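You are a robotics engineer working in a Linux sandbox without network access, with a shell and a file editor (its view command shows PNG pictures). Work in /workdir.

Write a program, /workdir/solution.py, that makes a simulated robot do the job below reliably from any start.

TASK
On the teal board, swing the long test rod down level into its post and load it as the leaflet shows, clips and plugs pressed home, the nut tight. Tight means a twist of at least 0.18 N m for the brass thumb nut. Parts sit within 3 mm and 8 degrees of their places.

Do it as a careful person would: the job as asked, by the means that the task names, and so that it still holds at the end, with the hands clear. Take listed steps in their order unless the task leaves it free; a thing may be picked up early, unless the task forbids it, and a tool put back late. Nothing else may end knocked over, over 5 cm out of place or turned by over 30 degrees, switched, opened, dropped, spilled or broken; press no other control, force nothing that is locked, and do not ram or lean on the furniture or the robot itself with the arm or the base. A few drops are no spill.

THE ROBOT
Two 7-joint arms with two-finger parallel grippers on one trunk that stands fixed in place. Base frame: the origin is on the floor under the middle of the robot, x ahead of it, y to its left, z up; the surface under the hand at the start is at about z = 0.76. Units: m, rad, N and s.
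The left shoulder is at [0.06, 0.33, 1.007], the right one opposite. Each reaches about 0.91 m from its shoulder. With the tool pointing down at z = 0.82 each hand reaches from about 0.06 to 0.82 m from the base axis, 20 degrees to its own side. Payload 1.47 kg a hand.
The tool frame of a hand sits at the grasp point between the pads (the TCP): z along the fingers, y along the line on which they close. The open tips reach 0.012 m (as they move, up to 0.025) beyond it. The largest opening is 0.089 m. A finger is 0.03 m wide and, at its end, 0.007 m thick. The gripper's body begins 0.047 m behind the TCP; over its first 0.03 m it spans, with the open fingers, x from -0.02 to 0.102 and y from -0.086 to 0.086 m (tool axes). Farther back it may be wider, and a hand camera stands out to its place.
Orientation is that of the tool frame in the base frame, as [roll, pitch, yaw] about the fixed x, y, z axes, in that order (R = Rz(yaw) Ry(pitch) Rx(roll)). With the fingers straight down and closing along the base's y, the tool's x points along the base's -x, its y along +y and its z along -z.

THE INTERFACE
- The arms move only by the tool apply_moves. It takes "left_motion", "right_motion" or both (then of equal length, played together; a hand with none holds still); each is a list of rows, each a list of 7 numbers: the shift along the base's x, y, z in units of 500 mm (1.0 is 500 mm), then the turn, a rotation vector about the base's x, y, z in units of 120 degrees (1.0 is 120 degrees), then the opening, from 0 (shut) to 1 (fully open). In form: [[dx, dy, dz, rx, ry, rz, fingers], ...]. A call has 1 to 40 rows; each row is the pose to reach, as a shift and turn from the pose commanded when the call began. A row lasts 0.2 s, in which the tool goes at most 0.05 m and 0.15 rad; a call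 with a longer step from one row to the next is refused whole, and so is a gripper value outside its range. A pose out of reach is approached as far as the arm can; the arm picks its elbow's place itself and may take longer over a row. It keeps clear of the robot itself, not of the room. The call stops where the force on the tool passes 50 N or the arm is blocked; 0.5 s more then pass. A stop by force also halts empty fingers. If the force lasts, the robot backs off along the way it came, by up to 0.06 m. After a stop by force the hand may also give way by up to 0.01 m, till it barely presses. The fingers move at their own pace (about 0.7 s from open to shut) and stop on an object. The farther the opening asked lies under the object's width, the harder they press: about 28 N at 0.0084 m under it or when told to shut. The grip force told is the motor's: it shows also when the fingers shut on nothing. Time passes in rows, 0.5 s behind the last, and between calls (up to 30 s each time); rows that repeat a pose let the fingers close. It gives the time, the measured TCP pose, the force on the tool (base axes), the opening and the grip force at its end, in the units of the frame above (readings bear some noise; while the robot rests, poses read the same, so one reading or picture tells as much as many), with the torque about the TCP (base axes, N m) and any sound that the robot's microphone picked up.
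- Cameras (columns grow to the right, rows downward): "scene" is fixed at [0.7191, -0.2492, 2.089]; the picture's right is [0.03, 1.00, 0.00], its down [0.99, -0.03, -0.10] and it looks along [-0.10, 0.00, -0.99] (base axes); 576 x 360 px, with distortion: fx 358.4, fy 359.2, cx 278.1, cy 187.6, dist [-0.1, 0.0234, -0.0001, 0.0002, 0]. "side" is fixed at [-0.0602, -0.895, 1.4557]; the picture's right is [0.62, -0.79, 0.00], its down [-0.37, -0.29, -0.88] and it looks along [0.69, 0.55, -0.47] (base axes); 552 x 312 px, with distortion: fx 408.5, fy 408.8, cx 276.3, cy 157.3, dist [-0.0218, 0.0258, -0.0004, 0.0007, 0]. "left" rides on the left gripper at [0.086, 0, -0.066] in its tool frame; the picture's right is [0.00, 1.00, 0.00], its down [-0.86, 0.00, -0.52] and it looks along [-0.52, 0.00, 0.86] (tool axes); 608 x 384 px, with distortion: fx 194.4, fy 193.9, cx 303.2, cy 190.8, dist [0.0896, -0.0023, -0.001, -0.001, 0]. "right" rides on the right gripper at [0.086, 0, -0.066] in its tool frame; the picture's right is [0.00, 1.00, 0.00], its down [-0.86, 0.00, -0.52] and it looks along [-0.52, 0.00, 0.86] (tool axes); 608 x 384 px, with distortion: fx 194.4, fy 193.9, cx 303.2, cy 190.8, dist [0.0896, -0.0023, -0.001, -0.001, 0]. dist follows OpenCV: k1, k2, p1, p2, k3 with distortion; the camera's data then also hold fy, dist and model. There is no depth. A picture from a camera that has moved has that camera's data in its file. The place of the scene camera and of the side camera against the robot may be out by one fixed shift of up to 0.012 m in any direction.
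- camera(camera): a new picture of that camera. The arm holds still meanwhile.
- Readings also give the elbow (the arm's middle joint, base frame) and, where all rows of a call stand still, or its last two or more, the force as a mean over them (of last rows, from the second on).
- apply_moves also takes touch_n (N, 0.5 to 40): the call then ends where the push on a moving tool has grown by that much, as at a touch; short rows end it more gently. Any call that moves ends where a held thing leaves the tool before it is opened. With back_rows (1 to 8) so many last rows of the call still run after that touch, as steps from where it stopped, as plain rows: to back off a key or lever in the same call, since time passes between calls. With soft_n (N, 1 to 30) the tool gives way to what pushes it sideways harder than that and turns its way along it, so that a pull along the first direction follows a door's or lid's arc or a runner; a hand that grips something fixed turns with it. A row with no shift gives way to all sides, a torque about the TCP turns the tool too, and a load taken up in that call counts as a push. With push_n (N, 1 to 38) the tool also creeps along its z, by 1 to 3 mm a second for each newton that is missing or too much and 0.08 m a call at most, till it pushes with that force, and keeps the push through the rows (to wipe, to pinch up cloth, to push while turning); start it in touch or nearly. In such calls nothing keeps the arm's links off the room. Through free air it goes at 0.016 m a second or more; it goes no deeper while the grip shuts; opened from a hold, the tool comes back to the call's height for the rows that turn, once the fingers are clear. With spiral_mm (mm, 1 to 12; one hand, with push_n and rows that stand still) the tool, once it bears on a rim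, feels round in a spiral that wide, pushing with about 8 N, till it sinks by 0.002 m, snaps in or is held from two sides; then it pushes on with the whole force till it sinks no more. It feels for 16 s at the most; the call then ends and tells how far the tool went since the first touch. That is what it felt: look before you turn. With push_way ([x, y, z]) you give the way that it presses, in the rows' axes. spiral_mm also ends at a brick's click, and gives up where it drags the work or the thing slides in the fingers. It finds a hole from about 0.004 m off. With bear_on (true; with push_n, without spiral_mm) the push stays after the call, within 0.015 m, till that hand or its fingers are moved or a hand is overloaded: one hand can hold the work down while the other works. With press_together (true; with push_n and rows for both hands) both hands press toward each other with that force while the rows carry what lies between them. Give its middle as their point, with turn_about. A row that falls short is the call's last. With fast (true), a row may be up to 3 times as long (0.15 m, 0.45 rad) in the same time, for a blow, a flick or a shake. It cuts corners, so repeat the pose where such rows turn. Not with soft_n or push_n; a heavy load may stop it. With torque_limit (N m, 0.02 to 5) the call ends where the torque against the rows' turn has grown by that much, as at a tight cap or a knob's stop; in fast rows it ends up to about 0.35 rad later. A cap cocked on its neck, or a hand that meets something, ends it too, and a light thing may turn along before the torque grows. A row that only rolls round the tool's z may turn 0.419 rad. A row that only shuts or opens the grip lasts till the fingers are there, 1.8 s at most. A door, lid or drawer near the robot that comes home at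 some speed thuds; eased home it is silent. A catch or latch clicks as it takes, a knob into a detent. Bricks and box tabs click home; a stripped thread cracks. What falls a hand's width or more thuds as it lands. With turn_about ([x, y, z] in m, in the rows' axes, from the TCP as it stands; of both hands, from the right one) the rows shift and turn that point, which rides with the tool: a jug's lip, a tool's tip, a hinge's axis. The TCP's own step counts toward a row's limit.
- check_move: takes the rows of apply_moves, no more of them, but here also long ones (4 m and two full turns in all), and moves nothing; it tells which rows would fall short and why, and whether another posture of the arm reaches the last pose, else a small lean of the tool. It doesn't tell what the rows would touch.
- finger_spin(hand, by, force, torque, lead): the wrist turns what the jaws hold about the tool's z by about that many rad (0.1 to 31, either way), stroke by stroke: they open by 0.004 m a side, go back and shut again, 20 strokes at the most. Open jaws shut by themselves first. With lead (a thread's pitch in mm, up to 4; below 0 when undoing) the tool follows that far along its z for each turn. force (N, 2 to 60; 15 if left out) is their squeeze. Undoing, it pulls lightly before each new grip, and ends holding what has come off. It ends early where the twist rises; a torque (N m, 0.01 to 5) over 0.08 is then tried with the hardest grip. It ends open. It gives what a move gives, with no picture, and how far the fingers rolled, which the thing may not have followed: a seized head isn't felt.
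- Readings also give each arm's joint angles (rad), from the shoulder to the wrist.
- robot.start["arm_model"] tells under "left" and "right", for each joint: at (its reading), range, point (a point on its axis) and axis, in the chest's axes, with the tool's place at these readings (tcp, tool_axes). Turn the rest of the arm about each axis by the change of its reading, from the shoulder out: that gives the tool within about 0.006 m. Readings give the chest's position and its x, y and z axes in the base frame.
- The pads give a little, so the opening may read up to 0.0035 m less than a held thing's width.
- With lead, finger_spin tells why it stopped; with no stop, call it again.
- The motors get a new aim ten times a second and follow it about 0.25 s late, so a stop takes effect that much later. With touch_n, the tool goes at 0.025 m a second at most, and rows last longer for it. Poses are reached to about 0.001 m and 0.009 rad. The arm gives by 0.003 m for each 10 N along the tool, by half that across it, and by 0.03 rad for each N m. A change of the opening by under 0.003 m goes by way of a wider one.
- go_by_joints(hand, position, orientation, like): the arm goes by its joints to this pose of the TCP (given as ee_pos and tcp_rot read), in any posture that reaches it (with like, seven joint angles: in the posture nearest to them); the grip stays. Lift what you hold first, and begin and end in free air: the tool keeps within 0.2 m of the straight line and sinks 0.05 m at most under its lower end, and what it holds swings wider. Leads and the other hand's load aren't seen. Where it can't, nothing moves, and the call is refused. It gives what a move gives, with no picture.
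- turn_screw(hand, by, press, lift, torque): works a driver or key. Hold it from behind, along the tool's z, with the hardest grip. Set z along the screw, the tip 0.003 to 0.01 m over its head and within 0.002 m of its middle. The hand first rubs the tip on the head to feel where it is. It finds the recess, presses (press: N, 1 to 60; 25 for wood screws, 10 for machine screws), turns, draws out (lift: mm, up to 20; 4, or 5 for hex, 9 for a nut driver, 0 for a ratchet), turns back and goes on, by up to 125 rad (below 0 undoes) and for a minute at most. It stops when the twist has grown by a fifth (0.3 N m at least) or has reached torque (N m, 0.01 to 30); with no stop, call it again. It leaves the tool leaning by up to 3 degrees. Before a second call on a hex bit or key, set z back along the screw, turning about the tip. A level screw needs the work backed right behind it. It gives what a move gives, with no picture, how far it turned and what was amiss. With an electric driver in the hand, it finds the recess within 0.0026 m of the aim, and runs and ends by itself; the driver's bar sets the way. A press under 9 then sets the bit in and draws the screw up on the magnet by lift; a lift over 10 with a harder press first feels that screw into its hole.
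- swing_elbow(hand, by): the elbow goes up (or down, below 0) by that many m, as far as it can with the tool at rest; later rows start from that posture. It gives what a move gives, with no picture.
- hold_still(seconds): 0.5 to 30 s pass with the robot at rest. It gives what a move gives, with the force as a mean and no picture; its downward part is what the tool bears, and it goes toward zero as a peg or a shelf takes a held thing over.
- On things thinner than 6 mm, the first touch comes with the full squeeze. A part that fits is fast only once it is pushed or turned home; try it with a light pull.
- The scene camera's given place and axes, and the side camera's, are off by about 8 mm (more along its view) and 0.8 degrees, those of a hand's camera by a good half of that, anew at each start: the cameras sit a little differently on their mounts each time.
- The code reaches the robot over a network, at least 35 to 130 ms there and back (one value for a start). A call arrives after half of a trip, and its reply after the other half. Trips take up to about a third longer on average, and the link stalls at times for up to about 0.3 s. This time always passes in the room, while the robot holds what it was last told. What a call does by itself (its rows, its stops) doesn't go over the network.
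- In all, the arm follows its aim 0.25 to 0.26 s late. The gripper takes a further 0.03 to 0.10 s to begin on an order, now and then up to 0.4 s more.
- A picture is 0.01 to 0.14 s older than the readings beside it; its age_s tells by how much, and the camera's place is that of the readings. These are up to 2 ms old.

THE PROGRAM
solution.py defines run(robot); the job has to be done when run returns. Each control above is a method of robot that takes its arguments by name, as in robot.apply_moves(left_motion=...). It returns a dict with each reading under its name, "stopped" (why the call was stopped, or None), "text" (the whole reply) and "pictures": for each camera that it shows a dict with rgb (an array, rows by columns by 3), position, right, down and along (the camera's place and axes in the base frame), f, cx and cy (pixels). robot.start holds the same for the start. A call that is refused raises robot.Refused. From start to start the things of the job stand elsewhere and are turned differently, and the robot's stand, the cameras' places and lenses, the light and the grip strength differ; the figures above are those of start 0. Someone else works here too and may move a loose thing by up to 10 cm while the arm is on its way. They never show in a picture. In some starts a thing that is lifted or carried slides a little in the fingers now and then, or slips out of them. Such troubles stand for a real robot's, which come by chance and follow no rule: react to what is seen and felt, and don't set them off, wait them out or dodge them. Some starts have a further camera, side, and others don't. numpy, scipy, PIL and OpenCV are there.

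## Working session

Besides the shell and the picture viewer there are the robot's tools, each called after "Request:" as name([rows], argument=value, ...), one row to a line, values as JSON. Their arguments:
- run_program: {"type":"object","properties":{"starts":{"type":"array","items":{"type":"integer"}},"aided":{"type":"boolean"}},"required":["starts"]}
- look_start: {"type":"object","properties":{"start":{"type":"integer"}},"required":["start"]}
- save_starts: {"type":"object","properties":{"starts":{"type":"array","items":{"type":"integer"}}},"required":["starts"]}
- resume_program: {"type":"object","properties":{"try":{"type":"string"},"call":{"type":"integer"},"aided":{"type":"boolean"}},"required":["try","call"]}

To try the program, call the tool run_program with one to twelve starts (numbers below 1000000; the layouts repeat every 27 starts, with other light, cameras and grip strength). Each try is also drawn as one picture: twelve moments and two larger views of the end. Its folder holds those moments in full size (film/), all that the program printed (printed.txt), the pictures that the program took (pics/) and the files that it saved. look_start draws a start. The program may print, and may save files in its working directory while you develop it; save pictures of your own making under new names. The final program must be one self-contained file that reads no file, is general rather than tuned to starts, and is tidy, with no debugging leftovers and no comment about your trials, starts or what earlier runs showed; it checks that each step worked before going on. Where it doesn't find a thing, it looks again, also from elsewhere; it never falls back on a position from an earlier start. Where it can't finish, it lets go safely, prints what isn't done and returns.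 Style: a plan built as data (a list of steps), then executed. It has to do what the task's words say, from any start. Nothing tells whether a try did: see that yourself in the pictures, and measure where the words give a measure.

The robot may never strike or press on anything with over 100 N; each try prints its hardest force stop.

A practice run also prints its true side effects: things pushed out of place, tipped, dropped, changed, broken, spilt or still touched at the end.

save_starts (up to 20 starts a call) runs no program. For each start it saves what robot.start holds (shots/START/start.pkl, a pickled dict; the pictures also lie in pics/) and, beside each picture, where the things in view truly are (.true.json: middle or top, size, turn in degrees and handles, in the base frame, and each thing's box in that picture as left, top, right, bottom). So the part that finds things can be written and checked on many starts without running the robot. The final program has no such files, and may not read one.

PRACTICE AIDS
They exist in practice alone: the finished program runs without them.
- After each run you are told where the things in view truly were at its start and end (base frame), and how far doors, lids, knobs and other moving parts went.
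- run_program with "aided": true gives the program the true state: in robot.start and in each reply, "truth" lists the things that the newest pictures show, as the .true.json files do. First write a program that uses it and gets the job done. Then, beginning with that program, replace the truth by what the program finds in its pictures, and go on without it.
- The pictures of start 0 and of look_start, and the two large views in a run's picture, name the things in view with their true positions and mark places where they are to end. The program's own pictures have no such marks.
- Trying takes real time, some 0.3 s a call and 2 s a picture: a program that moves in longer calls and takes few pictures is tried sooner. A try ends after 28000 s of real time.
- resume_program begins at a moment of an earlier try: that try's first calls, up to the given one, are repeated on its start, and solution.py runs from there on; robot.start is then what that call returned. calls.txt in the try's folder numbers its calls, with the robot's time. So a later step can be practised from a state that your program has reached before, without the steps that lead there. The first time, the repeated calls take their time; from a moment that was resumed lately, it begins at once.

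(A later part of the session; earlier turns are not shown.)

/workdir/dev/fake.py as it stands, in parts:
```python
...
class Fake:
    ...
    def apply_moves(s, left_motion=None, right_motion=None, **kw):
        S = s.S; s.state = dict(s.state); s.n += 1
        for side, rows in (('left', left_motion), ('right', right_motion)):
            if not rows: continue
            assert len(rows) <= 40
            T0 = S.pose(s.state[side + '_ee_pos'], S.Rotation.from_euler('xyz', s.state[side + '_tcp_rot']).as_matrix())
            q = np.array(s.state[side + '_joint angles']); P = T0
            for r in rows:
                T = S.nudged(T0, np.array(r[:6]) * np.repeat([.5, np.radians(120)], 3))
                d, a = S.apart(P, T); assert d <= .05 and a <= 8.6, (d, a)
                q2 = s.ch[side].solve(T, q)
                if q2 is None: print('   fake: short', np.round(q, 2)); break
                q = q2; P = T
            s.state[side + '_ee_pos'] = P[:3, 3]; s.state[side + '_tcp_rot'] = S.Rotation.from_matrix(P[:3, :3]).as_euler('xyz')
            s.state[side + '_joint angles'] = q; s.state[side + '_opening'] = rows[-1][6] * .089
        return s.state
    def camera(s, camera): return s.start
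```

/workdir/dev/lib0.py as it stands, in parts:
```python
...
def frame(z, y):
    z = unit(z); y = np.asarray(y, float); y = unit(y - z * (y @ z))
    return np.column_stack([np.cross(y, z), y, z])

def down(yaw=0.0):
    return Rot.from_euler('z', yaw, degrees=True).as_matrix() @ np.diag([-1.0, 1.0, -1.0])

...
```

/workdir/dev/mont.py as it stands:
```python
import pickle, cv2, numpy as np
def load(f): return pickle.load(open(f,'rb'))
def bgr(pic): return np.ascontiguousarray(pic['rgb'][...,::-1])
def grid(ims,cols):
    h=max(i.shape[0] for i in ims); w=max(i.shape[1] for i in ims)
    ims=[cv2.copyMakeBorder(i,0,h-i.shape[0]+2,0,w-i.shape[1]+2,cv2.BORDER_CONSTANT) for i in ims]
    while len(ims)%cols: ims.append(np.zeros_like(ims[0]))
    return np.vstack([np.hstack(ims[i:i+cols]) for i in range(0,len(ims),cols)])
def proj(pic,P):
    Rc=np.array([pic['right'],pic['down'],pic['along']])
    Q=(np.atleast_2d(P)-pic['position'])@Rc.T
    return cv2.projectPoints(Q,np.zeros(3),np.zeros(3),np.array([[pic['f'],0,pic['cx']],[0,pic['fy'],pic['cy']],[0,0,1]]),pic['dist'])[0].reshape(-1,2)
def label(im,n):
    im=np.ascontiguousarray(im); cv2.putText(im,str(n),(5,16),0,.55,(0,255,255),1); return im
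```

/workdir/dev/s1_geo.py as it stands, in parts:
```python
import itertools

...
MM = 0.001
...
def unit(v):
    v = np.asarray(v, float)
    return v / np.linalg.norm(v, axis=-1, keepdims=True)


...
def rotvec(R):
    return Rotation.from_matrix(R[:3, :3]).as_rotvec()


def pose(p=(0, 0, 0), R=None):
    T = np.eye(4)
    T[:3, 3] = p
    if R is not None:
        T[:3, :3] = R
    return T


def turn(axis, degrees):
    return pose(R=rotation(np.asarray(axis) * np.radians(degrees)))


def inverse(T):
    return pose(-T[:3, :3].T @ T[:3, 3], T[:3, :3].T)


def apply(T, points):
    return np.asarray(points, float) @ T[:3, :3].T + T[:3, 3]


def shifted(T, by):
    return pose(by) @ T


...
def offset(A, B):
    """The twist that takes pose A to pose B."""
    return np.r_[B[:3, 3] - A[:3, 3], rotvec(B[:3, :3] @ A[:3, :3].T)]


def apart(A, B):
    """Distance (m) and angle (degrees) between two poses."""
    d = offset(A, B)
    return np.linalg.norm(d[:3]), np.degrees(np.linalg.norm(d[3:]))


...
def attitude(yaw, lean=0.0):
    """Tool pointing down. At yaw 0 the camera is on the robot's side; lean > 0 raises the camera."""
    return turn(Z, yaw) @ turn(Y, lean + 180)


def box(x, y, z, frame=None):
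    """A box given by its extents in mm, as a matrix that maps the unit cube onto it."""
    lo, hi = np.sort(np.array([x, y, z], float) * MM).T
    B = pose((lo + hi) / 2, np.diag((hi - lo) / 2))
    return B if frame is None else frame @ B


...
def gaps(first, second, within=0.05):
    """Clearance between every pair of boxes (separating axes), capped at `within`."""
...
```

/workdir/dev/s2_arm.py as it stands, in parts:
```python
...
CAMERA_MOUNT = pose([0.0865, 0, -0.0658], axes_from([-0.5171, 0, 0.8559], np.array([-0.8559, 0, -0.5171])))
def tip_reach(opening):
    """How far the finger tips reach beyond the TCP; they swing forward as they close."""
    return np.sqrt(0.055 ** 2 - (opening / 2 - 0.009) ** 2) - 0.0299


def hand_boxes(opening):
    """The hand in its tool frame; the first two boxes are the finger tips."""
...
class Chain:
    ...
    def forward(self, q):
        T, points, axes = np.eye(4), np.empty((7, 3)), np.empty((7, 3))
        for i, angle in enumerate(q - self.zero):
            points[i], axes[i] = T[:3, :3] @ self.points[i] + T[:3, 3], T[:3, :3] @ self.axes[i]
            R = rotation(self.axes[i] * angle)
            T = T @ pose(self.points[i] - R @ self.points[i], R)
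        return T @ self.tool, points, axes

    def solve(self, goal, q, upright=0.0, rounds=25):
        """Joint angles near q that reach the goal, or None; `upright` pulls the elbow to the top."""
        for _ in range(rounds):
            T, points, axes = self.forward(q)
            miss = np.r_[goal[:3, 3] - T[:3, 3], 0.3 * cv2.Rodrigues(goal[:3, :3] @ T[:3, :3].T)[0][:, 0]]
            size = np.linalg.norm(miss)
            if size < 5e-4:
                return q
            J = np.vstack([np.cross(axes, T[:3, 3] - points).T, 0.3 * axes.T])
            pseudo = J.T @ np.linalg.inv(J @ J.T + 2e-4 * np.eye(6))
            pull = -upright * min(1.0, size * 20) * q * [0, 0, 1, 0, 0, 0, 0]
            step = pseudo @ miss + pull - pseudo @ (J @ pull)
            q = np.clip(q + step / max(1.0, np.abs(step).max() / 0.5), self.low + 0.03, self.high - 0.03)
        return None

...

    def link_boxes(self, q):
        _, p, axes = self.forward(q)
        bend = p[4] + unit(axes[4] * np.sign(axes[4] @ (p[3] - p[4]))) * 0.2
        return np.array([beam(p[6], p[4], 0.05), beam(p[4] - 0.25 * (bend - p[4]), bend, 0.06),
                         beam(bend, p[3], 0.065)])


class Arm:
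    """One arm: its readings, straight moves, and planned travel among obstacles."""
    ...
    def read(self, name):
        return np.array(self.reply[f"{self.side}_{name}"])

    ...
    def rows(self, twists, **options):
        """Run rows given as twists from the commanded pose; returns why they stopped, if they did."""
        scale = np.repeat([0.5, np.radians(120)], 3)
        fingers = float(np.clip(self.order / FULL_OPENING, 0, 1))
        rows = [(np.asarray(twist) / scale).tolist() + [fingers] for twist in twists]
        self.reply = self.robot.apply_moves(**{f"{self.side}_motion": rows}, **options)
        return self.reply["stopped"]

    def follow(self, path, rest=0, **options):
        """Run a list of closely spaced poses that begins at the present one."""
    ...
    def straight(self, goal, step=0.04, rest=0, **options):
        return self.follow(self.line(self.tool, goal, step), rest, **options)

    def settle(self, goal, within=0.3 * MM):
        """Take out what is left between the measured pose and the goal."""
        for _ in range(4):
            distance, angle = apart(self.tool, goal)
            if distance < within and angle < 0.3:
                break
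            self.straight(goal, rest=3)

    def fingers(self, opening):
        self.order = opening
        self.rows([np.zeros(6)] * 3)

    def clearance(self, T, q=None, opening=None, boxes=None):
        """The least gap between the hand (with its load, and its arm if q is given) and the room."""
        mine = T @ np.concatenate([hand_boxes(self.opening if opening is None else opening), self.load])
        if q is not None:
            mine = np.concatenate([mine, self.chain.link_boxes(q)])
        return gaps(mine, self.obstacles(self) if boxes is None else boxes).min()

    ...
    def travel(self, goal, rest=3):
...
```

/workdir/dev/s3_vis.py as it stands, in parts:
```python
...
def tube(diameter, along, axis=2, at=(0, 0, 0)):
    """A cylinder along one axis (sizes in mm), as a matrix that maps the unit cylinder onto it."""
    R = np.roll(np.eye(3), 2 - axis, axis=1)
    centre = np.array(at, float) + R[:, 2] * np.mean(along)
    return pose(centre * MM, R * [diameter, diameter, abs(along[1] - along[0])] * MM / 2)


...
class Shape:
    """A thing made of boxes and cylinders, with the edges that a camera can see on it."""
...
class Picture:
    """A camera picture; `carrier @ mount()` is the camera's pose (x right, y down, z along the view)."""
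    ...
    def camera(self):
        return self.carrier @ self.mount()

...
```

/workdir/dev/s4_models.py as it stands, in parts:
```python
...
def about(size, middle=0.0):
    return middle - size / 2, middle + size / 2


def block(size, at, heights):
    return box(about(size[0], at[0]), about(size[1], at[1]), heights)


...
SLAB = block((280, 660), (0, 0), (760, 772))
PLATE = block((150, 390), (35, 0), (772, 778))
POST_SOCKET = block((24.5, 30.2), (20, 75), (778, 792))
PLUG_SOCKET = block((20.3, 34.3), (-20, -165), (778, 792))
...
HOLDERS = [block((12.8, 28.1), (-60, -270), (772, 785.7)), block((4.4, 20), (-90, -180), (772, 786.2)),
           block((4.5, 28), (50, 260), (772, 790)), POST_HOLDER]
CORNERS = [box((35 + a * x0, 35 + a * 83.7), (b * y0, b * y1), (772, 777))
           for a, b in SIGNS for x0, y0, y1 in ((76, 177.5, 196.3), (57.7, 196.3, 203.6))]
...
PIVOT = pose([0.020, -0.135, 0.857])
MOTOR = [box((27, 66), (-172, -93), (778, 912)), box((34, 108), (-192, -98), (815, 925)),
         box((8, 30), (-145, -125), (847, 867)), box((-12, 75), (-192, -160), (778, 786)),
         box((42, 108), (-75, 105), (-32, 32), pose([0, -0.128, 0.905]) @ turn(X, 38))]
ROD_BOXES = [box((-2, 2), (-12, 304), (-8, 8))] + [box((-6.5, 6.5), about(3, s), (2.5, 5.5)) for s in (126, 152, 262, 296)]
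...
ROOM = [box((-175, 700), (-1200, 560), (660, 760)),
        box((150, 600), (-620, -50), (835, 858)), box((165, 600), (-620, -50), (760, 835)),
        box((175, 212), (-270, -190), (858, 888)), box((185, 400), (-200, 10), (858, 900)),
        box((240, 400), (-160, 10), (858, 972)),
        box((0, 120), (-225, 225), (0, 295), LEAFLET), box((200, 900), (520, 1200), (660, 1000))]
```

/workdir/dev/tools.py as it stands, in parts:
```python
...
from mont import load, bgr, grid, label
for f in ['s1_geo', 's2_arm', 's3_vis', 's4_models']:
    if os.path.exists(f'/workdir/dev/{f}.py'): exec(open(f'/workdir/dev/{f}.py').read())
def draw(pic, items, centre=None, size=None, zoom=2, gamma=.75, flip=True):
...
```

View /workdir/view/leaf.png

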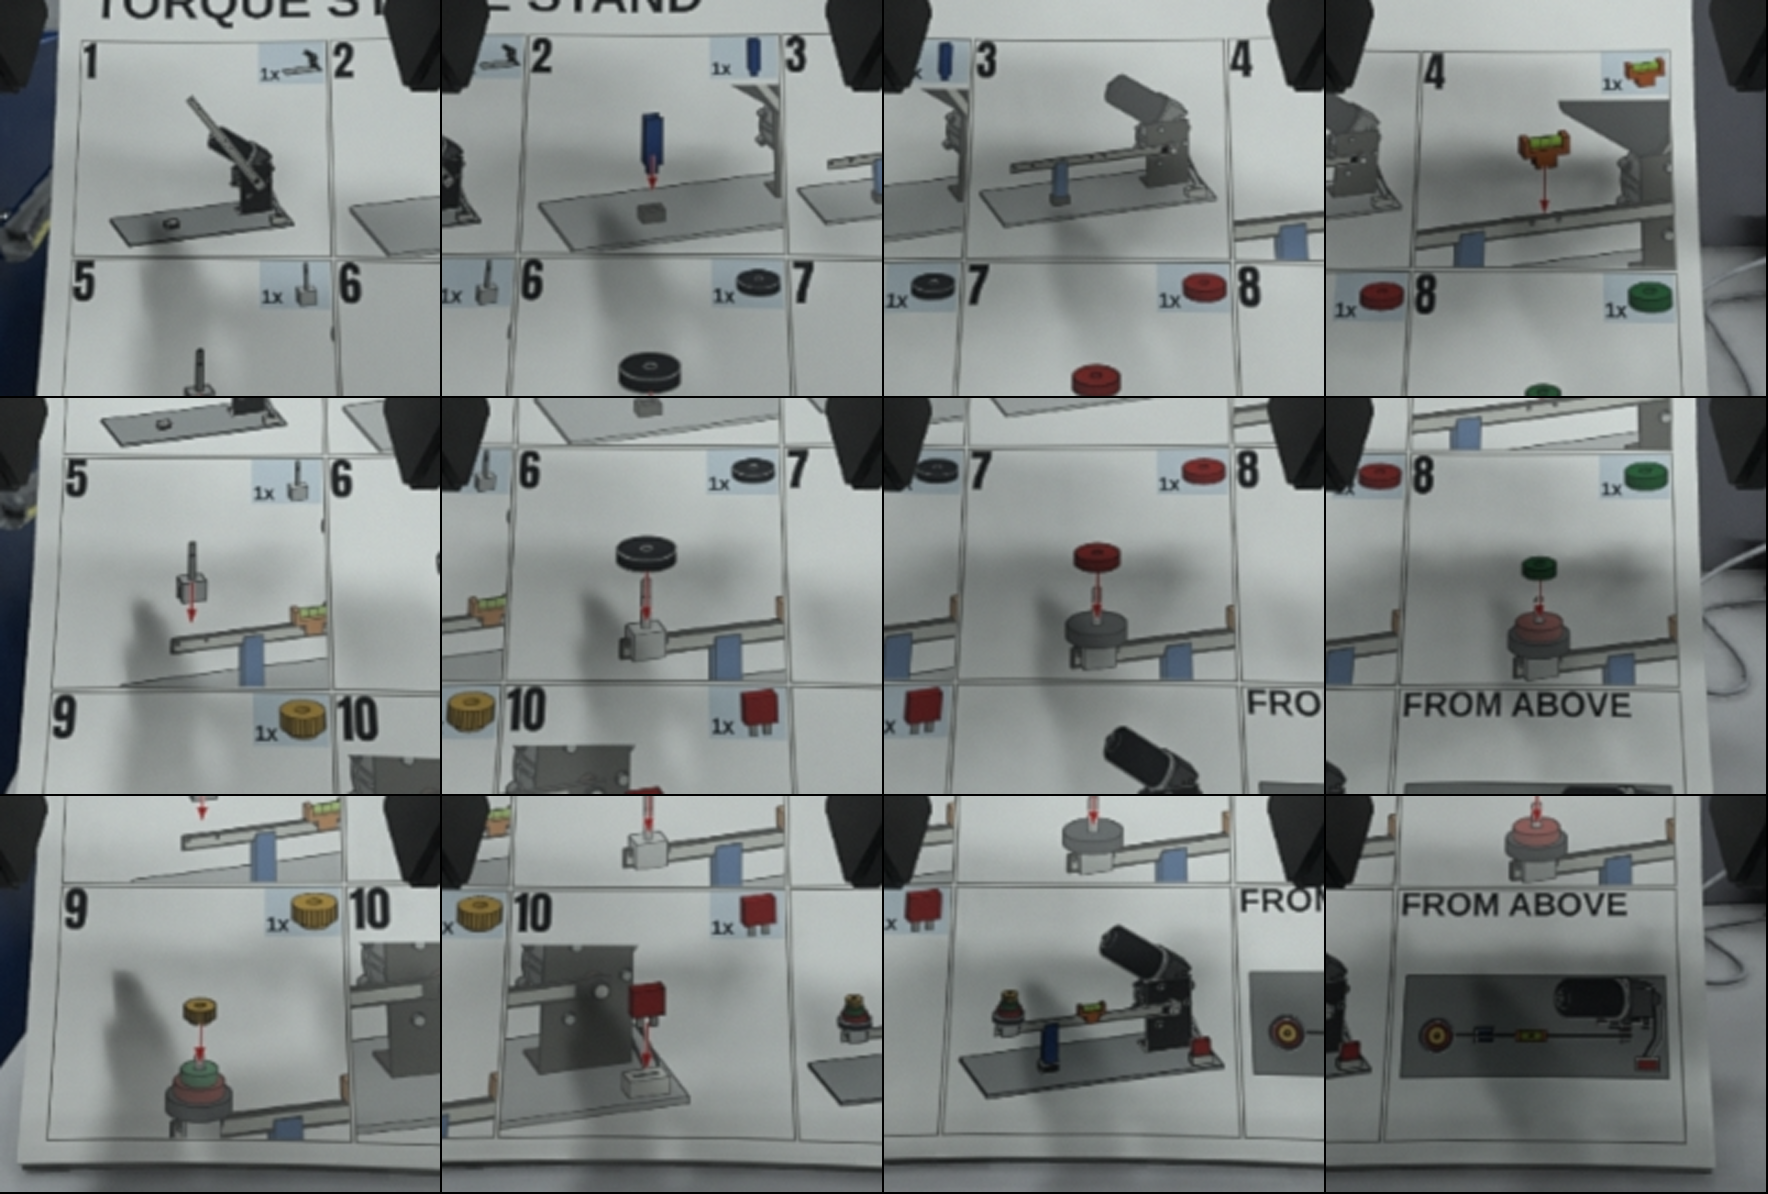

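```bash
cd /workdir && python3 - <<'EOF'
s=open('dev/s2_arm.py').read()
a=s.index("    def solve(self"); b=s.index("    def link_boxes")
s=s[:a]+'''    def solve(self, goal, q, upright=0.0, rounds=25, endless_roll=False):
        """Joint angles near q that reach the goal, or None; `upright` pulls the elbow to the top."""
        slack = np.r_[np.zeros(6), 9.0 * endless_roll]
        low, high = self.low - slack, self.high + slack
        for _ in range(rounds):
            T, points, axes = self.forward(q)
            miss = np.r_[goal[:3, 3] - T[:3, 3], 0.3 * cv2.Rodrigues(goal[:3, :3] @ T[:3, :3].T)[0][:, 0]]
            size = np.linalg.norm(miss)
            if size < 5e-4:
                return q
            J = np.vstack([np.cross(axes, T[:3, 3] - points).T, 0.3 * axes.T])
            pull = -upright * min(1.0, size * 20) * q * [0, 0, 1, 0, 0, 0, 0]
            for _ in range(2):
                step = pull + J.T @ np.linalg.solve(J @ J.T + 2e-4 * np.eye(6), miss - J @ pull)
                jammed = ((q <= low + 1e-6) & (step < 0)) | ((q >= high - 1e-6) & (step > 0))
                if not jammed.any():
                    break
                J = J * ~jammed
            q = np.clip(q + step / max(1.0, np.abs(step).max() / 0.5), low, high)
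        return None

    def posture(self, goal):
        """The elbow-up posture for a tool pose, or None if there is none well inside the joint ranges."""
        wrist = goal[:3, 3] - 0.247 * goal[:3, 2] - self.points[0]
        if np.linalg.norm(wrist) > 0.74:
            return None
        q = np.array([np.arctan2(wrist[1], wrist[0]) * self.axes[0, 2], -0.1, 0, 2.0, 0, 1.0, 0])
        T, _, axes = self.forward(q)
        q[6] = rotvec(goal[:3, :3] @ T[:3, :3].T) @ axes[6]
        q = self.solve(goal, q, upright=0.5, rounds=30, endless_roll=True)
        if q is None:
            return None
        q[6] = (q[6] + np.pi) % (2 * np.pi) - np.pi
        return q if self.slack(q) > 0 else None

    def slack(self, q):
        """How far (rad) a posture lies inside the range in which the arm follows rows well."""
        return min(np.minimum(q - self.low, self.high - q).min() - 0.22, q[3] - 0.6, q[5] - 0.25, 0.9 - abs(q[2]))

'''+s[b:]
open('dev/s2_arm.py','w').write(s)
EOF
cat runs/005_start12/printed.txt | head -60; tail -5 runs/005_start12/calls.txt
```

```text
Rov0 0 0 0 [ 1.9  0.6  0.4 -2.  -4.7  4.1] [ 0.3 -0.  -0.3 -0.  -0.1  0.   0.1] 1.9
Rov1 0 0 0 [-1.9 -0.1 -0.5  2.4 -3.2  0. ] [ 0.2  0.  -0.2 -0.  -0.1  0.   0.1] 1.9
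Rov2 0 0 0 [ 0.7 -0.3  0.1  3.   2.1 -6.4] [-0.2 -0.   0.2  0.   0.1 -0.  -0.1] 2.3
Rov3 0.01 0 0 [-0.4  0.1 -1.  -1.3  0.   4.1] [-0.4 -0.   0.4 -0.   0.1  0.  -0.1] 2.9
sock0 0.07 30 -20 [ 1.2 -0.4  0.8 -3.6  1.5 -1.5] [ 0.5 -0.  -0.6 -0.  -0.3  0.   0.2] 7.4
sock1 0.04 -30 -20 [-1.2  1.   0.6  3.   3.7  0.7] [-0.2  0.   0.2 -0.   0.   0.  -0. ] 8.4
post0 0.01 30 0 [ 0.4 -0.7 -0.5 -3.5 -3.1 -0. ] [-0.7  0.1  0.7 -0.1  0.3  0.1 -0.3] 2.1
post1 0 0 0 [ 0.5  0.7  0.5 -3.9  3.1  1. ] [ 0.1 -0.  -0.1  0.   0.   0.  -0. ] 3.1
post2 0 0 0 [-0.7 -0.9 -1.  -6.5 -0.1  2.6] [-0.1  0.   0.1 -0.  -0.   0.   0. ] 6.0
motor0 0 0 0 [ 1.   0.1 -0.1  7.6 -4.6  4.6] [-0.5 -0.1  0.5  0.   0.3 -0.2 -0.2] 3.8
motor1 0 0 0 [-1.2  0.3 -0.1 -6.9 -5.7 -0. ] [-0.4  0.   0.4 -0.  -0.  -0.   0. ] 6.9
nut0 0.01 0 -20 [-0.4 -0.2  0.7 -0.8 -3.3 -0.4] [-0.4  0.   0.4 -0.  -0.1  0.   0.1] 10.8
nut1 0 0 0 [ 0.1  0.  -0.7  0.8  1.2 -0.6] [-0.2  0.   0.2 -0.  -0.1  0.   0.1] 3.0
nut2 0 0 0 [ 0.7 -0.1  0.9 -1.5  0.6  1.9] [-0.2  0.   0.2  0.  -0.  -0.   0. ] 4.3
level0 0 0 0 [ 0.1  0.7  0.   3.5  0.2 -2.8] [-0.3  0.   0.3 -0.  -0.1  0.1  0. ] 6.2
level1 0 0 10 [-0.6 -0.7 -0.8 -1.1 -1.1  1. ] [-0.1  0.   0.2 -0.  -0.1  0.   0.1] 2.4
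level2 0.01 0 -10 [ 0.7  0.2 -0.   1.9  0.6 -0.4] [-0.5  0.1  0.5 -0.  -0.4  0.1  0.2] 2.2
level3 0.01 0 0 [-0.5 -0.5  1.2  3.1 -1.3  0.2] [-0.4  0.1  0.5 -0.  -0.1 -0.1 -0. ] 4.9
plug0 0 0 20 [ 0.2 -0.2 -0.8  0.4  4.1 -1. ] [ 0.2  0.  -0.2  0.   0.1 -0.  -0.1] 11.0
plug1 0 -30 10 [ 0.7  1.2 -0.1 -1.5  5.8  1.8] [ 0.4  0.  -0.5  0.   0.2 -0.1 -0.1] 3.7
plug2 0 0 0 [-0.2 -0.2  0.9 -2.4  3.8 -1.9] [ 0.6  0.1 -0.6 -0.   0.1  0.1 -0.1] 5.1
plug3 0 0 0 [-0.5  0.1  0.2 -0.5  0.   3.5] [ 0.3  0.  -0.3 -0.   0.2  0.  -0.1] 5.9
small0 0.02 0 -10 [-0.1 -0.3 -0.9 -0.9 -3.7 -0.4] [ 0.1 -0.  -0.1 -0.  -0.   0.   0. ] 3.9
small1 0 0 0 [ 0.2  0.4  0.3  3.6 -0.1 -0.1] [-0.3 -0.   0.3  0.   0.  -0.  -0. ] 3.5
small2 0 0 0 [-1.   0.4 -0.   3.1 -1.9 -1.2] [-0.3  0.   0.3 -0.   0.1  0.1 -0. ] 5.2
Lov0 0 0 0 [ 0.8 -1.   1.3 -4.2  2.1 -2.4] [ 0.5 -0.  -0.5 -0.  -0.2  0.   0.1] 3.1
Lov1 0 0 0 [-0.2  0.8 -1.   2.   3.  -0.4] [ 0.5 -0.  -0.4  0.  -0.2 -0.   0.1] 3.0
Lov2 0 0 0 [ 0.4  0.  -0.3  1.2  1.   1.8] [ 0.1 -0.  -0.1  0.  -0.  -0.   0. ] 2.0
Lov3 0 0 0 [-0.  -1.1 -0.   2.5  2.6  1.7] [ 0.1 -0.  -0.1  0.  -0.  -0.   0. ] 2.6
saddle0 0 15 0 [-0.6  1.   0.3  2.9 -1.5  2.9] [ 0.9  0.1 -0.9  0.   0.   0.4 -0.2] 5.4
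saddle1 0 0 0 [-0.4 -0.8  0.5 -2.  -5.6  0.8] [ 0.   0.  -0.1 -0.   0.  -0.  -0. ] 2.2
saddle2 0 0 0 [ 1.1  0.5 -1.7 -4.6  4.1  0.7] [ 0.2 -0.  -0.2  0.   0.   0.  -0. ] 3.0
saddle3 0 0 0 [ 0.1 -0.9  2.3  4.9  2.2 -2.8] [ 0.4 -0.  -0.4  0.  -0.  -0.   0. ] 2.0
saddle4 0 0 0 [-0.3  0.9 -0.6  2.6 -2.5 -3.7] [ 0.4  0.  -0.4 -0.   0.   0.  -0. ] 4.0
large0 0.02 0 0 [-0.1  0.7  0.3 -1.2  1.7  0.6] [ 0.3  0.  -0.3 -0.   0.2  0.  -0.1] 1.5
large1 no free way for the left hand
large1 no free way for the left hand
large1 no free way for the left hand
large1 no free way for the left hand
large1 no free way for the left hand
large1 no free way for the left hand
large1 no free way for the left hand
large1 no free way for the left hand
large1 no free way for the left hand
large1 no free way for the left hand
large1 no free way for the left hand
large1 no free way for the left hand
large1 no free way for the left hand
large1 no free way for the left hand
large1 no free way for the left hand
large1 no free way for the left hand
large1 no free way for the left hand
large1 no free way for the left hand
large1 no free way for the left hand
large1 no free way for the left hand
large1 no free way for the left hand
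large1 no free way for the left hand
large1 no free way for the left hand
large1 no free way for the left hand
large1 no free way for the left hand
86 249.2 s apply_moves
87 253.6 s apply_moves
88 253.7 s camera
89 256.5 s apply_moves
90 256.6 s camera
```

```bash
cd /workdir/dev && cat > m1.py <<'EOF'
from tools import *
ims=[]
for n in ['post0','post1','post2','sock0','sock1','motor0']:
    d=load(f'/workdir/runs/005_start12/{n}.pkl'); p=Picture(d['pic'])
    ims.append(label(draw(p,[],zoom=1),n))
cv2.imwrite('/workdir/view/a.png',grid(ims,3))
EOF
python3 m1.py
```

```text
(no output)
```

View /workdir/view/a.png

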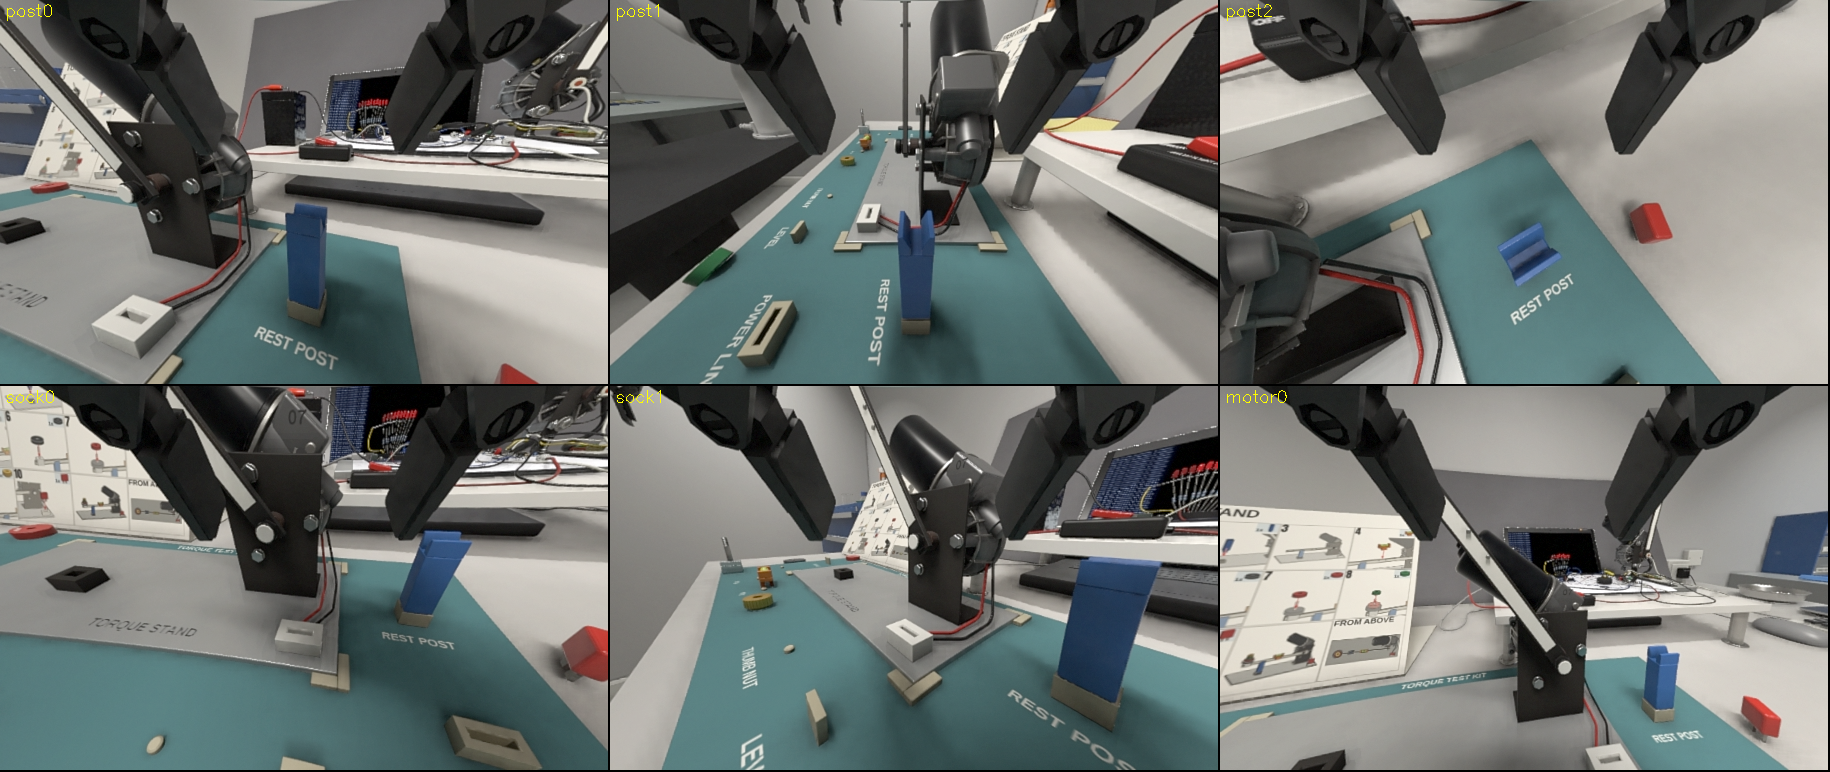

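```bash
cd /workdir/dev && cat > s5_parts.py <<'EOF'


class Part:
    """A loose part. Its frame has the origin under its middle, x along its length and z up as it is fitted.

    holds: where fingers may grip it, as (turn of the closing line from y, width, half length, heights).
    seat: its place in the stand's frame. entry: how far it goes in from the first touch (mm).
    """

    def __init__(self, name, shape, holds, seat, entry, is_round=False):
        self.name, self.shape, self.holds, self.seat, self.entry = name, shape, holds, seat, entry * MM
        self.is_round = is_round
        self.turns = [turn(Z, a) for a in range(0, 360, 15 if is_round else 180)]
        rounded = [C @ turn(Z, a) @ np.diag([0.97, 0.42, 1, 1]) for C in shape.tubes for a in (0, 45, 90, 135)]
        self.solids = np.reshape(list(shape.boxes) + rounded, (-1, 4, 4))
        self.middle = (shape.hull.max(0) + shape.hull.min(0)) / 2
        self.bounds = pose(self.middle, np.diag(shape.hull.max(0) - self.middle))
        self.pose = None


def seat(x, y, z):
    return pose(np.array([x, y, z]) * MM) @ turn(Z, 90)


def disc(name, diameter, height, z, entry):
    shape = Shape(tubes=[tube(diameter, (0, height))], loops=[("ring", tube(9, (0, height)))])
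    holds = [(a, 0.966 * diameter, 1, (0, height)) for a in range(0, 180, 15)]
    return Part(name, shape, holds, seat(20, 144, z), entry, is_round=True)


POST = Part("rest post", Shape([block((14, 8), (0, 0), (0, 14)), block((21.7, 17.6), (0, 0), (14, 69))] +
                               [box(about(21.7), (s * 3, s * 8.8), (69, 81.5)) for s in (1, -1)], rounding=0.5),
            [(0, 17.6, 10, (45, 80)), (90, 21.7, 8, (45, 80))], seat(20, 75, 778), 14)
LEVEL = Part("bubble level", Shape([box(about(44), about(15.7), (12, 18))] +
                                   [B for s in (1, -1) for B in (box(about(20), (s * 3.8, s * 7.85), (0, 12)),
                                                                 box((s * 16, s * 22), about(15.7), (18, 29)))],
                                   [tube(10.2, about(32), 0, (0, 0, 23.3))], rounding=0.7),
             [(0, 15.7, 10, (5, 18)), (90, 44, 7, (13, 28))], seat(20, 4, 853), 12)
SADDLE = Part("weight saddle", Shape([box(about(28), about(22), (17, 25))] +
                                     [box(about(28), (s * 2.35, s * 11), (0, 17)) for s in (1, -1)],
                                     [tube(7.7, (25, 69.5))], rounding=0.4),
              [(0, 22, 13, (4, 25)), (90, 28, 10, (14, 25))], seat(20, 144, 848), 17)
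LARGE = disc("large weight", 52, 12, 873, 44.5)
MEDIUM = disc("medium weight", 40, 10.5, 885, 32.5)
SMALL = disc("small weight", 30, 10, 895.5, 22)
NUT = Part("thumb nut", Shape(tubes=[tube(26, (3.5, 14)), tube(16, (0, 3.5))], loops=[("ring", tube(8.5, (0, 14)))]),
           [(a, 25, 1, (3.5, 14)) for a in range(0, 180, 15)], seat(20, 144, 905.5), 12, is_round=True)
PLUG = Part("power plug", Shape([box(about(27.5), about(12.5), (12.3, 36))] +
                                [box((s * 3, s * 9), about(2.8), (0, 12.3)) for s in (1, -1)], rounding=1.2),
            [(0, 12.5, 12, (14, 35)), (90, 27.5, 5, (14, 35))], seat(-20, -165, 780), 12)
PARTS = [POST, LEVEL, SADDLE, LARGE, MEDIUM, SMALL, NUT, PLUG]
EOF
cat > s6_grasp.py <<'EOF'


# ---------------------------------------------------------------- choosing grasps

FINGER_PLAY = 7 * MM
ROOM_WANTED = np.array([1.2, 1.2, 3, 3, 5, 5] + [6] * (len(hand_boxes(0)) - 6)) * MM


class Grasp:
    """The tool's pose in a part's frame, the width between the pads, and how poor a hold it is."""

    def __init__(self, tool, width, cost, kind):
        self.tool, self.width, self.cost, self.kind = tool, width, cost, kind


@functools.lru_cache(None)
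def grasps(part):
    found = []
    for heading, width, half, heights in part.holds:
        width, reach = width * MM, tip_reach(width * MM)
        patch = np.array([(u, 0, z - np.mean(heights)) for u in np.linspace(-half, half, 7)
                          for z in np.linspace(*heights, 15)]) * MM
        for lean, across, depth in itertools.product(range(-180, 180, 15), (0, -5, 5, -10, 10), (0, 2, 3.5, 5, 7, 10, 14)):
            tool = attitude(0, lean) @ pose([across * MM, 0, depth * MM - reach])
            x, _, z = apply(inverse(tool), patch).T
            cover = np.mean((np.abs(x) < 14 * MM) & (z < reach - MM) & (z > reach - 36 * MM))
            if cover < 0.3:
                continue
            cost = 3 * (1 - cover) + abs(across) / 10 + abs(depth - 7) / 30
            for flip in (0, 180):
                placed = pose([0, 0, np.mean(heights) * MM]) @ turn(Z, heading + flip) @ tool
                found.append(Grasp(placed, width, cost, (0 if part.is_round else heading + flip, lean, across, depth)))
    palm = hand_boxes(0)[6:]
    free = {g.kind: None for g in found}
    for g in found:
        if free[g.kind] is None:
            free[g.kind] = gaps(g.tool @ palm, part.solids, 0.01).min() > 3 * MM
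    return [g for g in found if free[g.kind]]


def lean_cost(tools):
    return (np.degrees(np.arccos(np.clip(-tools[..., 2, 2], -1, 1))) / 45) ** 2


def crowding(tools, width, boxes, ways):
    """For each tool pose, the cost of what stands near the hand as it comes in along the ways; inf where it would hit."""
    tools = np.reshape(tools, (-1, 4, 4))
    shut, wide = hand_boxes(width), hand_boxes(width + 2 * FINGER_PLAY)
    spare = np.full((len(tools), len(shut)), 0.02)
    for hand, back in [(shut, 0.0), (wide, 0.0), (wide, 0.02), (wide, 0.05)]:
        live = spare.min(1) > 0
        moved = tools[live].copy()
        moved[:, :3, 3] += back * (np.broadcast_to(ways, (len(tools), 3)))[live]
        gap = gaps((moved[:, None] @ hand).reshape(-1, 4, 4), boxes, 0.02).min(1).reshape(-1, len(hand))
        spare[live] = np.minimum(spare[live], gap - ROOM_WANTED)
    cost = np.clip(1 - spare[:, 2:].min(1) / 0.008, 0, 1) + 0.3 * np.clip(1 - spare[:, :2].min(1) / 0.002, 0, 1)
    return np.where(spare.min(1) > 0, cost, np.inf)


def strain(arm, tool, way, boxes):
    """The cost of the arm's posture at a tool pose and a little way back from it; inf if it has none."""
    cost = 0.0
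    for T in (tool, shifted(tool, 0.06 * way)):
        q = arm.chain.posture(T)
        if q is None or gaps(arm.chain.link_boxes(q), boxes).min() < 0.01:
            return np.inf
        cost = max(cost, 3 * max(0.0, 0.35 - arm.chain.slack(q)) + max(0.0, q[3] - 2.5) * 2)
    return cost


class Carry:
    """A way to move a part: which arm, which grasp, and the pose in which it is set down."""

    def __init__(self, cost, arm, grasp, goal):
        self.cost, self.arm, self.grasp, self.goal = cost, arm, grasp, goal


def plan_carry(arms, part, start, goals, boxes, allowed=lambda grasp: True, limit=12.0):
    """The cheapest carry of a part from its pose to any one of the goal poses, or None."""
    options = [g for g in grasps(part) if allowed(g)]
    tools = np.array([g.tool for g in options])
    goals = np.array(goals)
    base = np.array([g.cost for g in options]) + 0.5 * lean_cost(start @ tools) + lean_cost(goals[:, None] @ tools).min(0)
    upward = np.maximum((start @ tools)[:, 2, 2], (goals[:, None] @ tools)[..., 2, 2].min(0)) > -0.2
    order = [i for i in np.argsort(base, kind="stable") if not upward[i]]
    best, endings = Carry(limit, None, None, None), {}

    def ending(arm, grasp):
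        key = (arm.side, grasp.kind)
        if key not in endings:
            if grasp.kind not in endings:
                ends = goals @ grasp.tool
                endings[grasp.kind] = ends, crowding(ends, grasp.width, boxes, Z) + lean_cost(ends)
            ends, costs = endings[grasp.kind]
            natural = ends[:, :2, 0] @ unit(ends[0, :2, 3] - arm.chain.points[0, :2])
            costs = costs + 0.2 * (1 - natural)
            endings[key] = (np.inf, None)
            for i in np.argsort(costs):
                if costs[i] < endings[key][0]:
                    endings[key] = min(endings[key], (costs[i] + strain(arm, ends[i], Z, boxes), ends[i]), key=lambda e: e[0])
        return endings[key]

    for first in range(0, len(order), 60):
        batch = order[first:first + 60]
        if base[batch[0]] >= best.cost:
            break
        for width in {options[i].width for i in batch}:
            group = [i for i in batch if options[i].width == width]
            picks = start @ tools[group]
            for i, pick, crowd in zip(group, picks, crowding(picks, width, boxes, -picks[:, :3, 2])):
                for arm in arms if base[i] + crowd < best.cost else ():
                    cost, end = ending(arm, options[i])
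                    cost += options[i].cost + 0.5 * lean_cost(pick) + crowd
                    cost += 0.5 * np.linalg.norm(pick[:2, 3] - arm.chain.points[0, :2])
                    if cost < best.cost:
                        cost += strain(arm, pick, -pick[:3, 2], boxes)
                    if cost < best.cost:
                        best = Carry(cost, arm, options[i], end @ inverse(options[i].tool))
    return best if best.arm else None
EOF
sed -i 's/^import itertools$/import functools\nimport itertools/' s1_geo.py
cat > ex4.py <<'EOF'
import pickle, time
NAMES = {'forked rest post': POST, 'clip-on bubble level': LEVEL, 'weight saddle': SADDLE, 'large test weight': LARGE, 'medium test weight': MEDIUM,
         'small test weight': SMALL, 'brass thumb nut': NUT, 'power link plug': PLUG}
np.set_printoptions(precision=2, suppress=True, linewidth=200)
def run(robot):
    T = {}
    def learn(r):
        for t in r.get('truth') or []: T[t['name']] = t
    learn(robot.start)
    class W: rod = 54.8
    arms = {}
    def true_pose(part):
        t = T[[k for k, v in NAMES.items() if v is part][0]]
        return pose(t['centre']) @ turn(Z, t['yaw']) @ pose(-part.middle)
    def world(skip=None):
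        out = [B @ np.array([SLAB, PLATE, POST_SOCKET, PLUG_SOCKET] + HOLDERS + CORNERS + MOTOR + ROOM), B @ PIVOT @ turn(X, W.rod) @ np.array(ROD_BOXES)]
        out += [p.pose @ p.solids for p in PARTS if p is not skip and p.pose is not None]
        return np.concatenate(out)
    def obstacles(arm):
        o = [a for a in arms.values() if a is not arm][0]
        return np.concatenate([world(), o.tool @ hand_boxes(0.089), o.chain.link_boxes(o.read('joint angles'))])
    L = arms['left'] = Arm(robot, 'left', obstacles); R = arms['right'] = Arm(robot, 'right', obstacles)
    def snap(A, name):
        r = robot.camera(camera=A.side); pic = r['pictures'][A.side]; learn(r)
        pickle.dump({'pic': pic, 'tool': A.tool, 'side': A.side, 'open': A.opening, 'B': B[:3, 3], 'truth': r.get('truth'), 'tools': {s: a.tool for s, a in arms.items()}, 'opens': {s: a.opening for s, a in arms.items()}}, open(name + '.pkl', 'wb'))
    def view(A, name, tgt, dist, yaw, elev, off=15):
        for dd, dy, de in sorted(itertools.product([0, 0.01, 0.02, 0.04, 0.07], [0, 15, -15, 30, -30], [0, 10, -10, 20, -20]), key=lambda t: t[0] * 800 + abs(t[1]) * .7 + abs(t[2])):
            G = attitude(yaw + dy, elev + de - 59 - off)
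            C = G @ CAMERA_MOUNT
            G = shifted(G, tgt - apply(C, np.array([0, -np.sin(np.radians(off)), np.cos(np.radians(off))]) * (dist + dd)))
            if A.clearance(G) < 0.012: continue
            q = A.chain.posture(G)
            if q is None or A.clearance(G, q) < 0.012: continue
            try: A.travel(G, 4)
            except Trouble as e:
                print(name, e); continue
            snap(A, name); return
        print(name, 'no view')
    def say(A, what, ref=None):
        r = A.reply
        print(f"[{r.get('time')}] {what}: stop={r['stopped']} F={A.read('wrist_force')} T={A.read('ft_torque')} open={A.opening*1000:.1f} grip={A.read('finger_force')}", '' if ref is None else offset(ref, A.tool) * 1000)
        extra = [l for l in r['text'].splitlines() if not l.startswith(('left_', 'right_', 'time', 'chest'))]
        if extra: print('      |', ' / '.join(extra)[:600])
    def pick(part, goals=None, allowed=lambda g: True, use=None):
        part.pose = true_pose(part)
        t = time.time()
        c = plan_carry(use or [L, R], part, part.pose, [B @ part.seat @ S for S in part.turns], world(part), allowed)
        A = c.arm; print(part.name, A.side, round(c.cost, 2), c.grasp.kind, 'plan s', round(time.time() - t, 1))
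        O = L if A is R else R
        if apart(O.tool, O.home)[0] > .02: O.travel(O.home)
        for _ in range(2):
            G = part.pose @ c.grasp.tool
            A.order = c.grasp.width + 2 * FINGER_PLAY
            A.travel(G @ pose([0, 0, -0.05])); snap(A, part.name.split()[0] + '_hover')
            P = true_pose(part)
            if np.linalg.norm(P[:3, 3] - part.pose[:3, 3]) < .002: break
            print('moved'); return pick(part, goals, allowed, use)
        A.straight(G @ pose([0, 0, -0.008]), rest=2); A.straight(G, rest=3, touch_n=8); A.settle(G); say(A, 'at part', G)
        snap(A, part.name.split()[0] + '_at')
        A.fingers(0); say(A, 'closed', G)
        A.held = inverse(A.tool) @ part.pose; A.load = A.held @ part.solids; part.pose = None
        A.straight(shifted(A.tool, Z * 0.025), step=0.005, rest=2); say(A, 'lifted', G)
        snap(A, part.name.split()[0] + '_held')
        return c
    def hover(part, c, gap=0.008):
        A = c.arm; G = c.goal @ inverse(A.held)
        H = shifted(G, Z * (part.entry + gap)); A.travel(H); A.settle(H); say(A, 'hover', G); snap(A, part.name.split()[0] + '_over')
        return G
    def release(part, c):
        A = c.arm; A.fingers(c.grasp.width + 2 * FINGER_PLAY); say(A, 'opened'); A.load = np.empty((0, 4, 4)); part.pose = c.goal
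        A.straight(shifted(A.tool, Z * 0.03), rest=3); snap(A, part.name.split()[0] + '_done')
        print('   truth', true_pose(part)[:3, 3] * 1000 - B[:3, 3] * 1000, T[[k for k, v in NAMES.items() if v is part][0]])
    B = pose(np.array(T['torque stand']['centre']) * [1, 1, 0] - [0.035, 0, 0])
    for n, p in NAMES.items():
        if n in T: p.pose = true_pose(p)
    exec(PLAN, dict(globals(), **locals()))
EOF
cat > plan4.txt <<'EOF'
PLAN = '''
L.travel(L.home); R.travel(R.home)
for k, (y, yaw, el) in enumerate([(-0.2, -120, 80), (-0.2, -210, 80), (-0.1, -290, 70)]):
    view(R, f'Rov{k}', apply(B, [-0.04, y, 0.772]), 0.28, yaw, el)
R.travel(R.home)
for k, (y, yaw, el) in enumerate([(0.2, 120, 80), (0.2, 210, 80), (0.2, 290, 70)]):
    view(L, f'Lov{k}', apply(B, [-0.04, y, 0.772]), 0.28, yaw, el)
view(L, 'psock0', apply(B, [0.02, 0.075, 0.79]), 0.09, 90, 60)
view(L, 'psock1', apply(B, [0.02, 0.075, 0.79]), 0.10, 180, 80)
L.travel(L.home)
def insert(part, c, G, push=20):
    A = c.arm
    A.straight(shifted(G, -Z * .003), step=.005, rest=2, touch_n=3); say(A, 'touch', G)
    if A.tool[2, 3] - G[2, 3] > part.entry - .003:
        A.rows([np.zeros(6)] * 3, push_n=12, spiral_mm=4, push_way=[0, 0, -1]); say(A, 'spiral', G)
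        A.straight(pose(A.tool[:3, 3] * [1, 1, 0] + Z * (G[2, 3] - .003), G[:3, :3]), step=.005, rest=2, touch_n=3); say(A, 'touch2', G)
    for f in [6, 12, push]:
        if f > push: continue
        A.rows([np.zeros(6)] * 8, push_n=f, push_way=[0, 0, -1]); say(A, f'push {f}', G)
c = pick(POST)
P0 = pose([0.33, -0.10, 0.93]) @ attitude(-180)
R.travel(P0)
view(L, 'hand0', apply(R.tool, [0, 0, -0.06]), 0.25, 270, 20)
R.travel(pose([0.33, -0.10, 0.93]) @ attitude(-90)); snap(L, 'hand1')
R.travel(pose([0.33, -0.10, 0.93]) @ attitude(-270)); snap(L, 'hand2')
view(L, 'tenon0', apply(R.tool @ R.held, [0, 0, 0.01]), 0.12, 250, 15)
R.travel(pose([0.33, -0.10, 0.93]) @ attitude(-180)); snap(L, 'tenon1')
L.travel(L.home)
G = hover(POST, c); insert(POST, c, G); release(POST, c)
def rod_tool(angle, lean=0): return B @ PIVOT @ turn(X, angle) @ pose([0, 0.241, -0.006]) @ attitude(-90, lean) @ pose([0, 0, -tip_reach(.004)])
R.order = 0.024
R.travel(rod_tool(W.rod) @ pose([0, 0, -0.04])); snap(R, 'rod_hover')
R.straight(rod_tool(W.rod), rest=3); say(R, 'at rod', rod_tool(W.rod)); snap(R, 'rod_at')
R.fingers(0); say(R, 'closed')
for a, b in [(54.8, 40), (40, 20), (20, 6)]:
    R.follow([rod_tool(x) for x in np.linspace(a, b, 8)], rest=2); say(R, f'rod {b}', rod_tool(b))
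snap(R, 'rod_over')
R.follow([rod_tool(x) for x in np.linspace(6, -1.5, 12)], rest=2, touch_n=6); say(R, f'rod down', rod_tool(0))
R.fingers(0.02); say(R, 'opened'); W.rod = 0
R.straight(shifted(R.tool, Z * .04), rest=3); snap(R, 'rod_done'); print(T['long test rod'])
view(R, 'rodv0', apply(B, [0.02, 0.14, 0.86]), 0.09, -90, 70)
view(R, 'rodv1', apply(B, [0.02, 0.11, 0.86]), 0.11, -330, 30)
view(R, 'rodv2', apply(B, [0.02, 0.0, 0.86]), 0.10, -330, 40)
for part, push in [(LEVEL, 20), (SADDLE, 12), (LARGE, 0), (MEDIUM, 0), (SMALL, 0)]:
    c = pick(part); G = hover(part, c); insert(part, c, G, push); release(part, c)
c = pick(NUT, allowed=lambda g: g.kind[1:3] == (0, 0)); A = c.arm; O = L if A is R else R
G = hover(NUT, c)
view(O, 'nutv0', apply(B, [0.02, 0.144, 0.915]), 0.13, -330 if O is R else 330, 10)
O.travel(O.home)
A.straight(G, step=.003, rest=2, touch_n=3); say(A, 'touch', G)
A.rows([np.zeros(6)] * 3, push_n=8, spiral_mm=3, push_way=[0, 0, -1]); say(A, 'spiral', G)
for k in range(4):
    A.reply = robot.finger_spin(hand=A.side, by=20, force=15, torque=0.3, lead=1.25); say(A, 'spin', G); snap(A, f'spin{k}'); print(T['brass thumb nut'])
release(NUT, c)
c = pick(PLUG); G = hover(PLUG, c); insert(PLUG, c, G); release(PLUG, c)
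L.travel(L.home); R.travel(R.home)
'''
EOF
sed -i "s/for f in \['s1_geo', 's2_arm', 's3_vis', 's4_models'\]/for f in ['s1_geo', 's2_arm', 's3_vis', 's4_models', 's5_parts', 's6_grasp']/" tools.py
python3 - <<'EOF'
s=open('/workdir/dev/fake.py').read()
s=s.replace("    def camera(s, camera): return s.start","    def camera(s, camera): return s.start\n    def finger_spin(s, **kw): return s.state")
s=s.replace("s.state[side + '_opening'] = rows[-1][6] * .089","s.state[side + '_opening'] = rows[-1][6] * .089; s.state['text'] = ''")
open('/workdir/dev/fake.py','w').write(s)
EOF
cd /workdir && cat dev/s1_geo.py dev/s2_arm.py dev/s3_vis.py dev/s4_models.py dev/s5_parts.py dev/s6_grasp.py dev/plan4.txt dev/ex4.py > solution.py
mkdir -p /tmp/dry && cd /tmp/dry && cat > dry.py <<'EOF'
import sys; sys.path[:0]=['/workdir','/workdir/dev']; sys.dont_write_bytecode=True
import solution as S, fake
S.run(fake.Fake(S,int(sys.argv[1])))
EOF
time python3 dry.py 10 2>&1 | grep -v '^\[' | tail -40
```

```text
rest post right 3.22 (180, -15, 10, 7) plan s 3.6
   truth [  30.   -260.    773.25] {'name': 'forked rest post', 'centre': [0.575, -0.29, 0.814], 'size': [0.022, 0.018, 0.081], 'yaw': -90.0, 'tilt': 0, 'foot_top_z': [0.773, 0.854], 'box': [75, 209, 116, 233]}
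{'name': 'long test rod', 'centre': [0.565, -0.08, 0.977], 'handles': [[0.565, -0.058, 1.008]], 'moves': 'turns', 'axis': [1.0, 0.0, 0.0], 'pivot': [0.565, -0.165, 0.857], 'now': 54.8, 'shut_open': [0.0, 55.0], 'box': [132, 222, 153, 312]}
Traceback (most recent call last):
  File "/tmp/dry/dry.py", line 3, in <module>
    S.run(fake.Fake(S,int(sys.argv[1])))
    ~~~~~^^^^^^^^^^^^^^^^^^^^^^^^^^^^^^^
  File "/workdir/solution.py", line 904, in run
    exec(PLAN, dict(globals(), **locals()))
    ~~~~^^^^^^^^^^^^^^^^^^^^^^^^^^^^^^^^^^^
  File "<string>", line 45, in <module>
  File "/workdir/solution.py", line 876, in pick
    A = c.arm; print(part.name, A.side, round(c.cost, 2), c.grasp.kind, 'plan s', round(time.time() - t, 1))
        ^^^^^
AttributeError: 'NoneType' object has no attribute 'arm'
real	0m13.229s
user	0m12.924s
sys	0m0.248s
```

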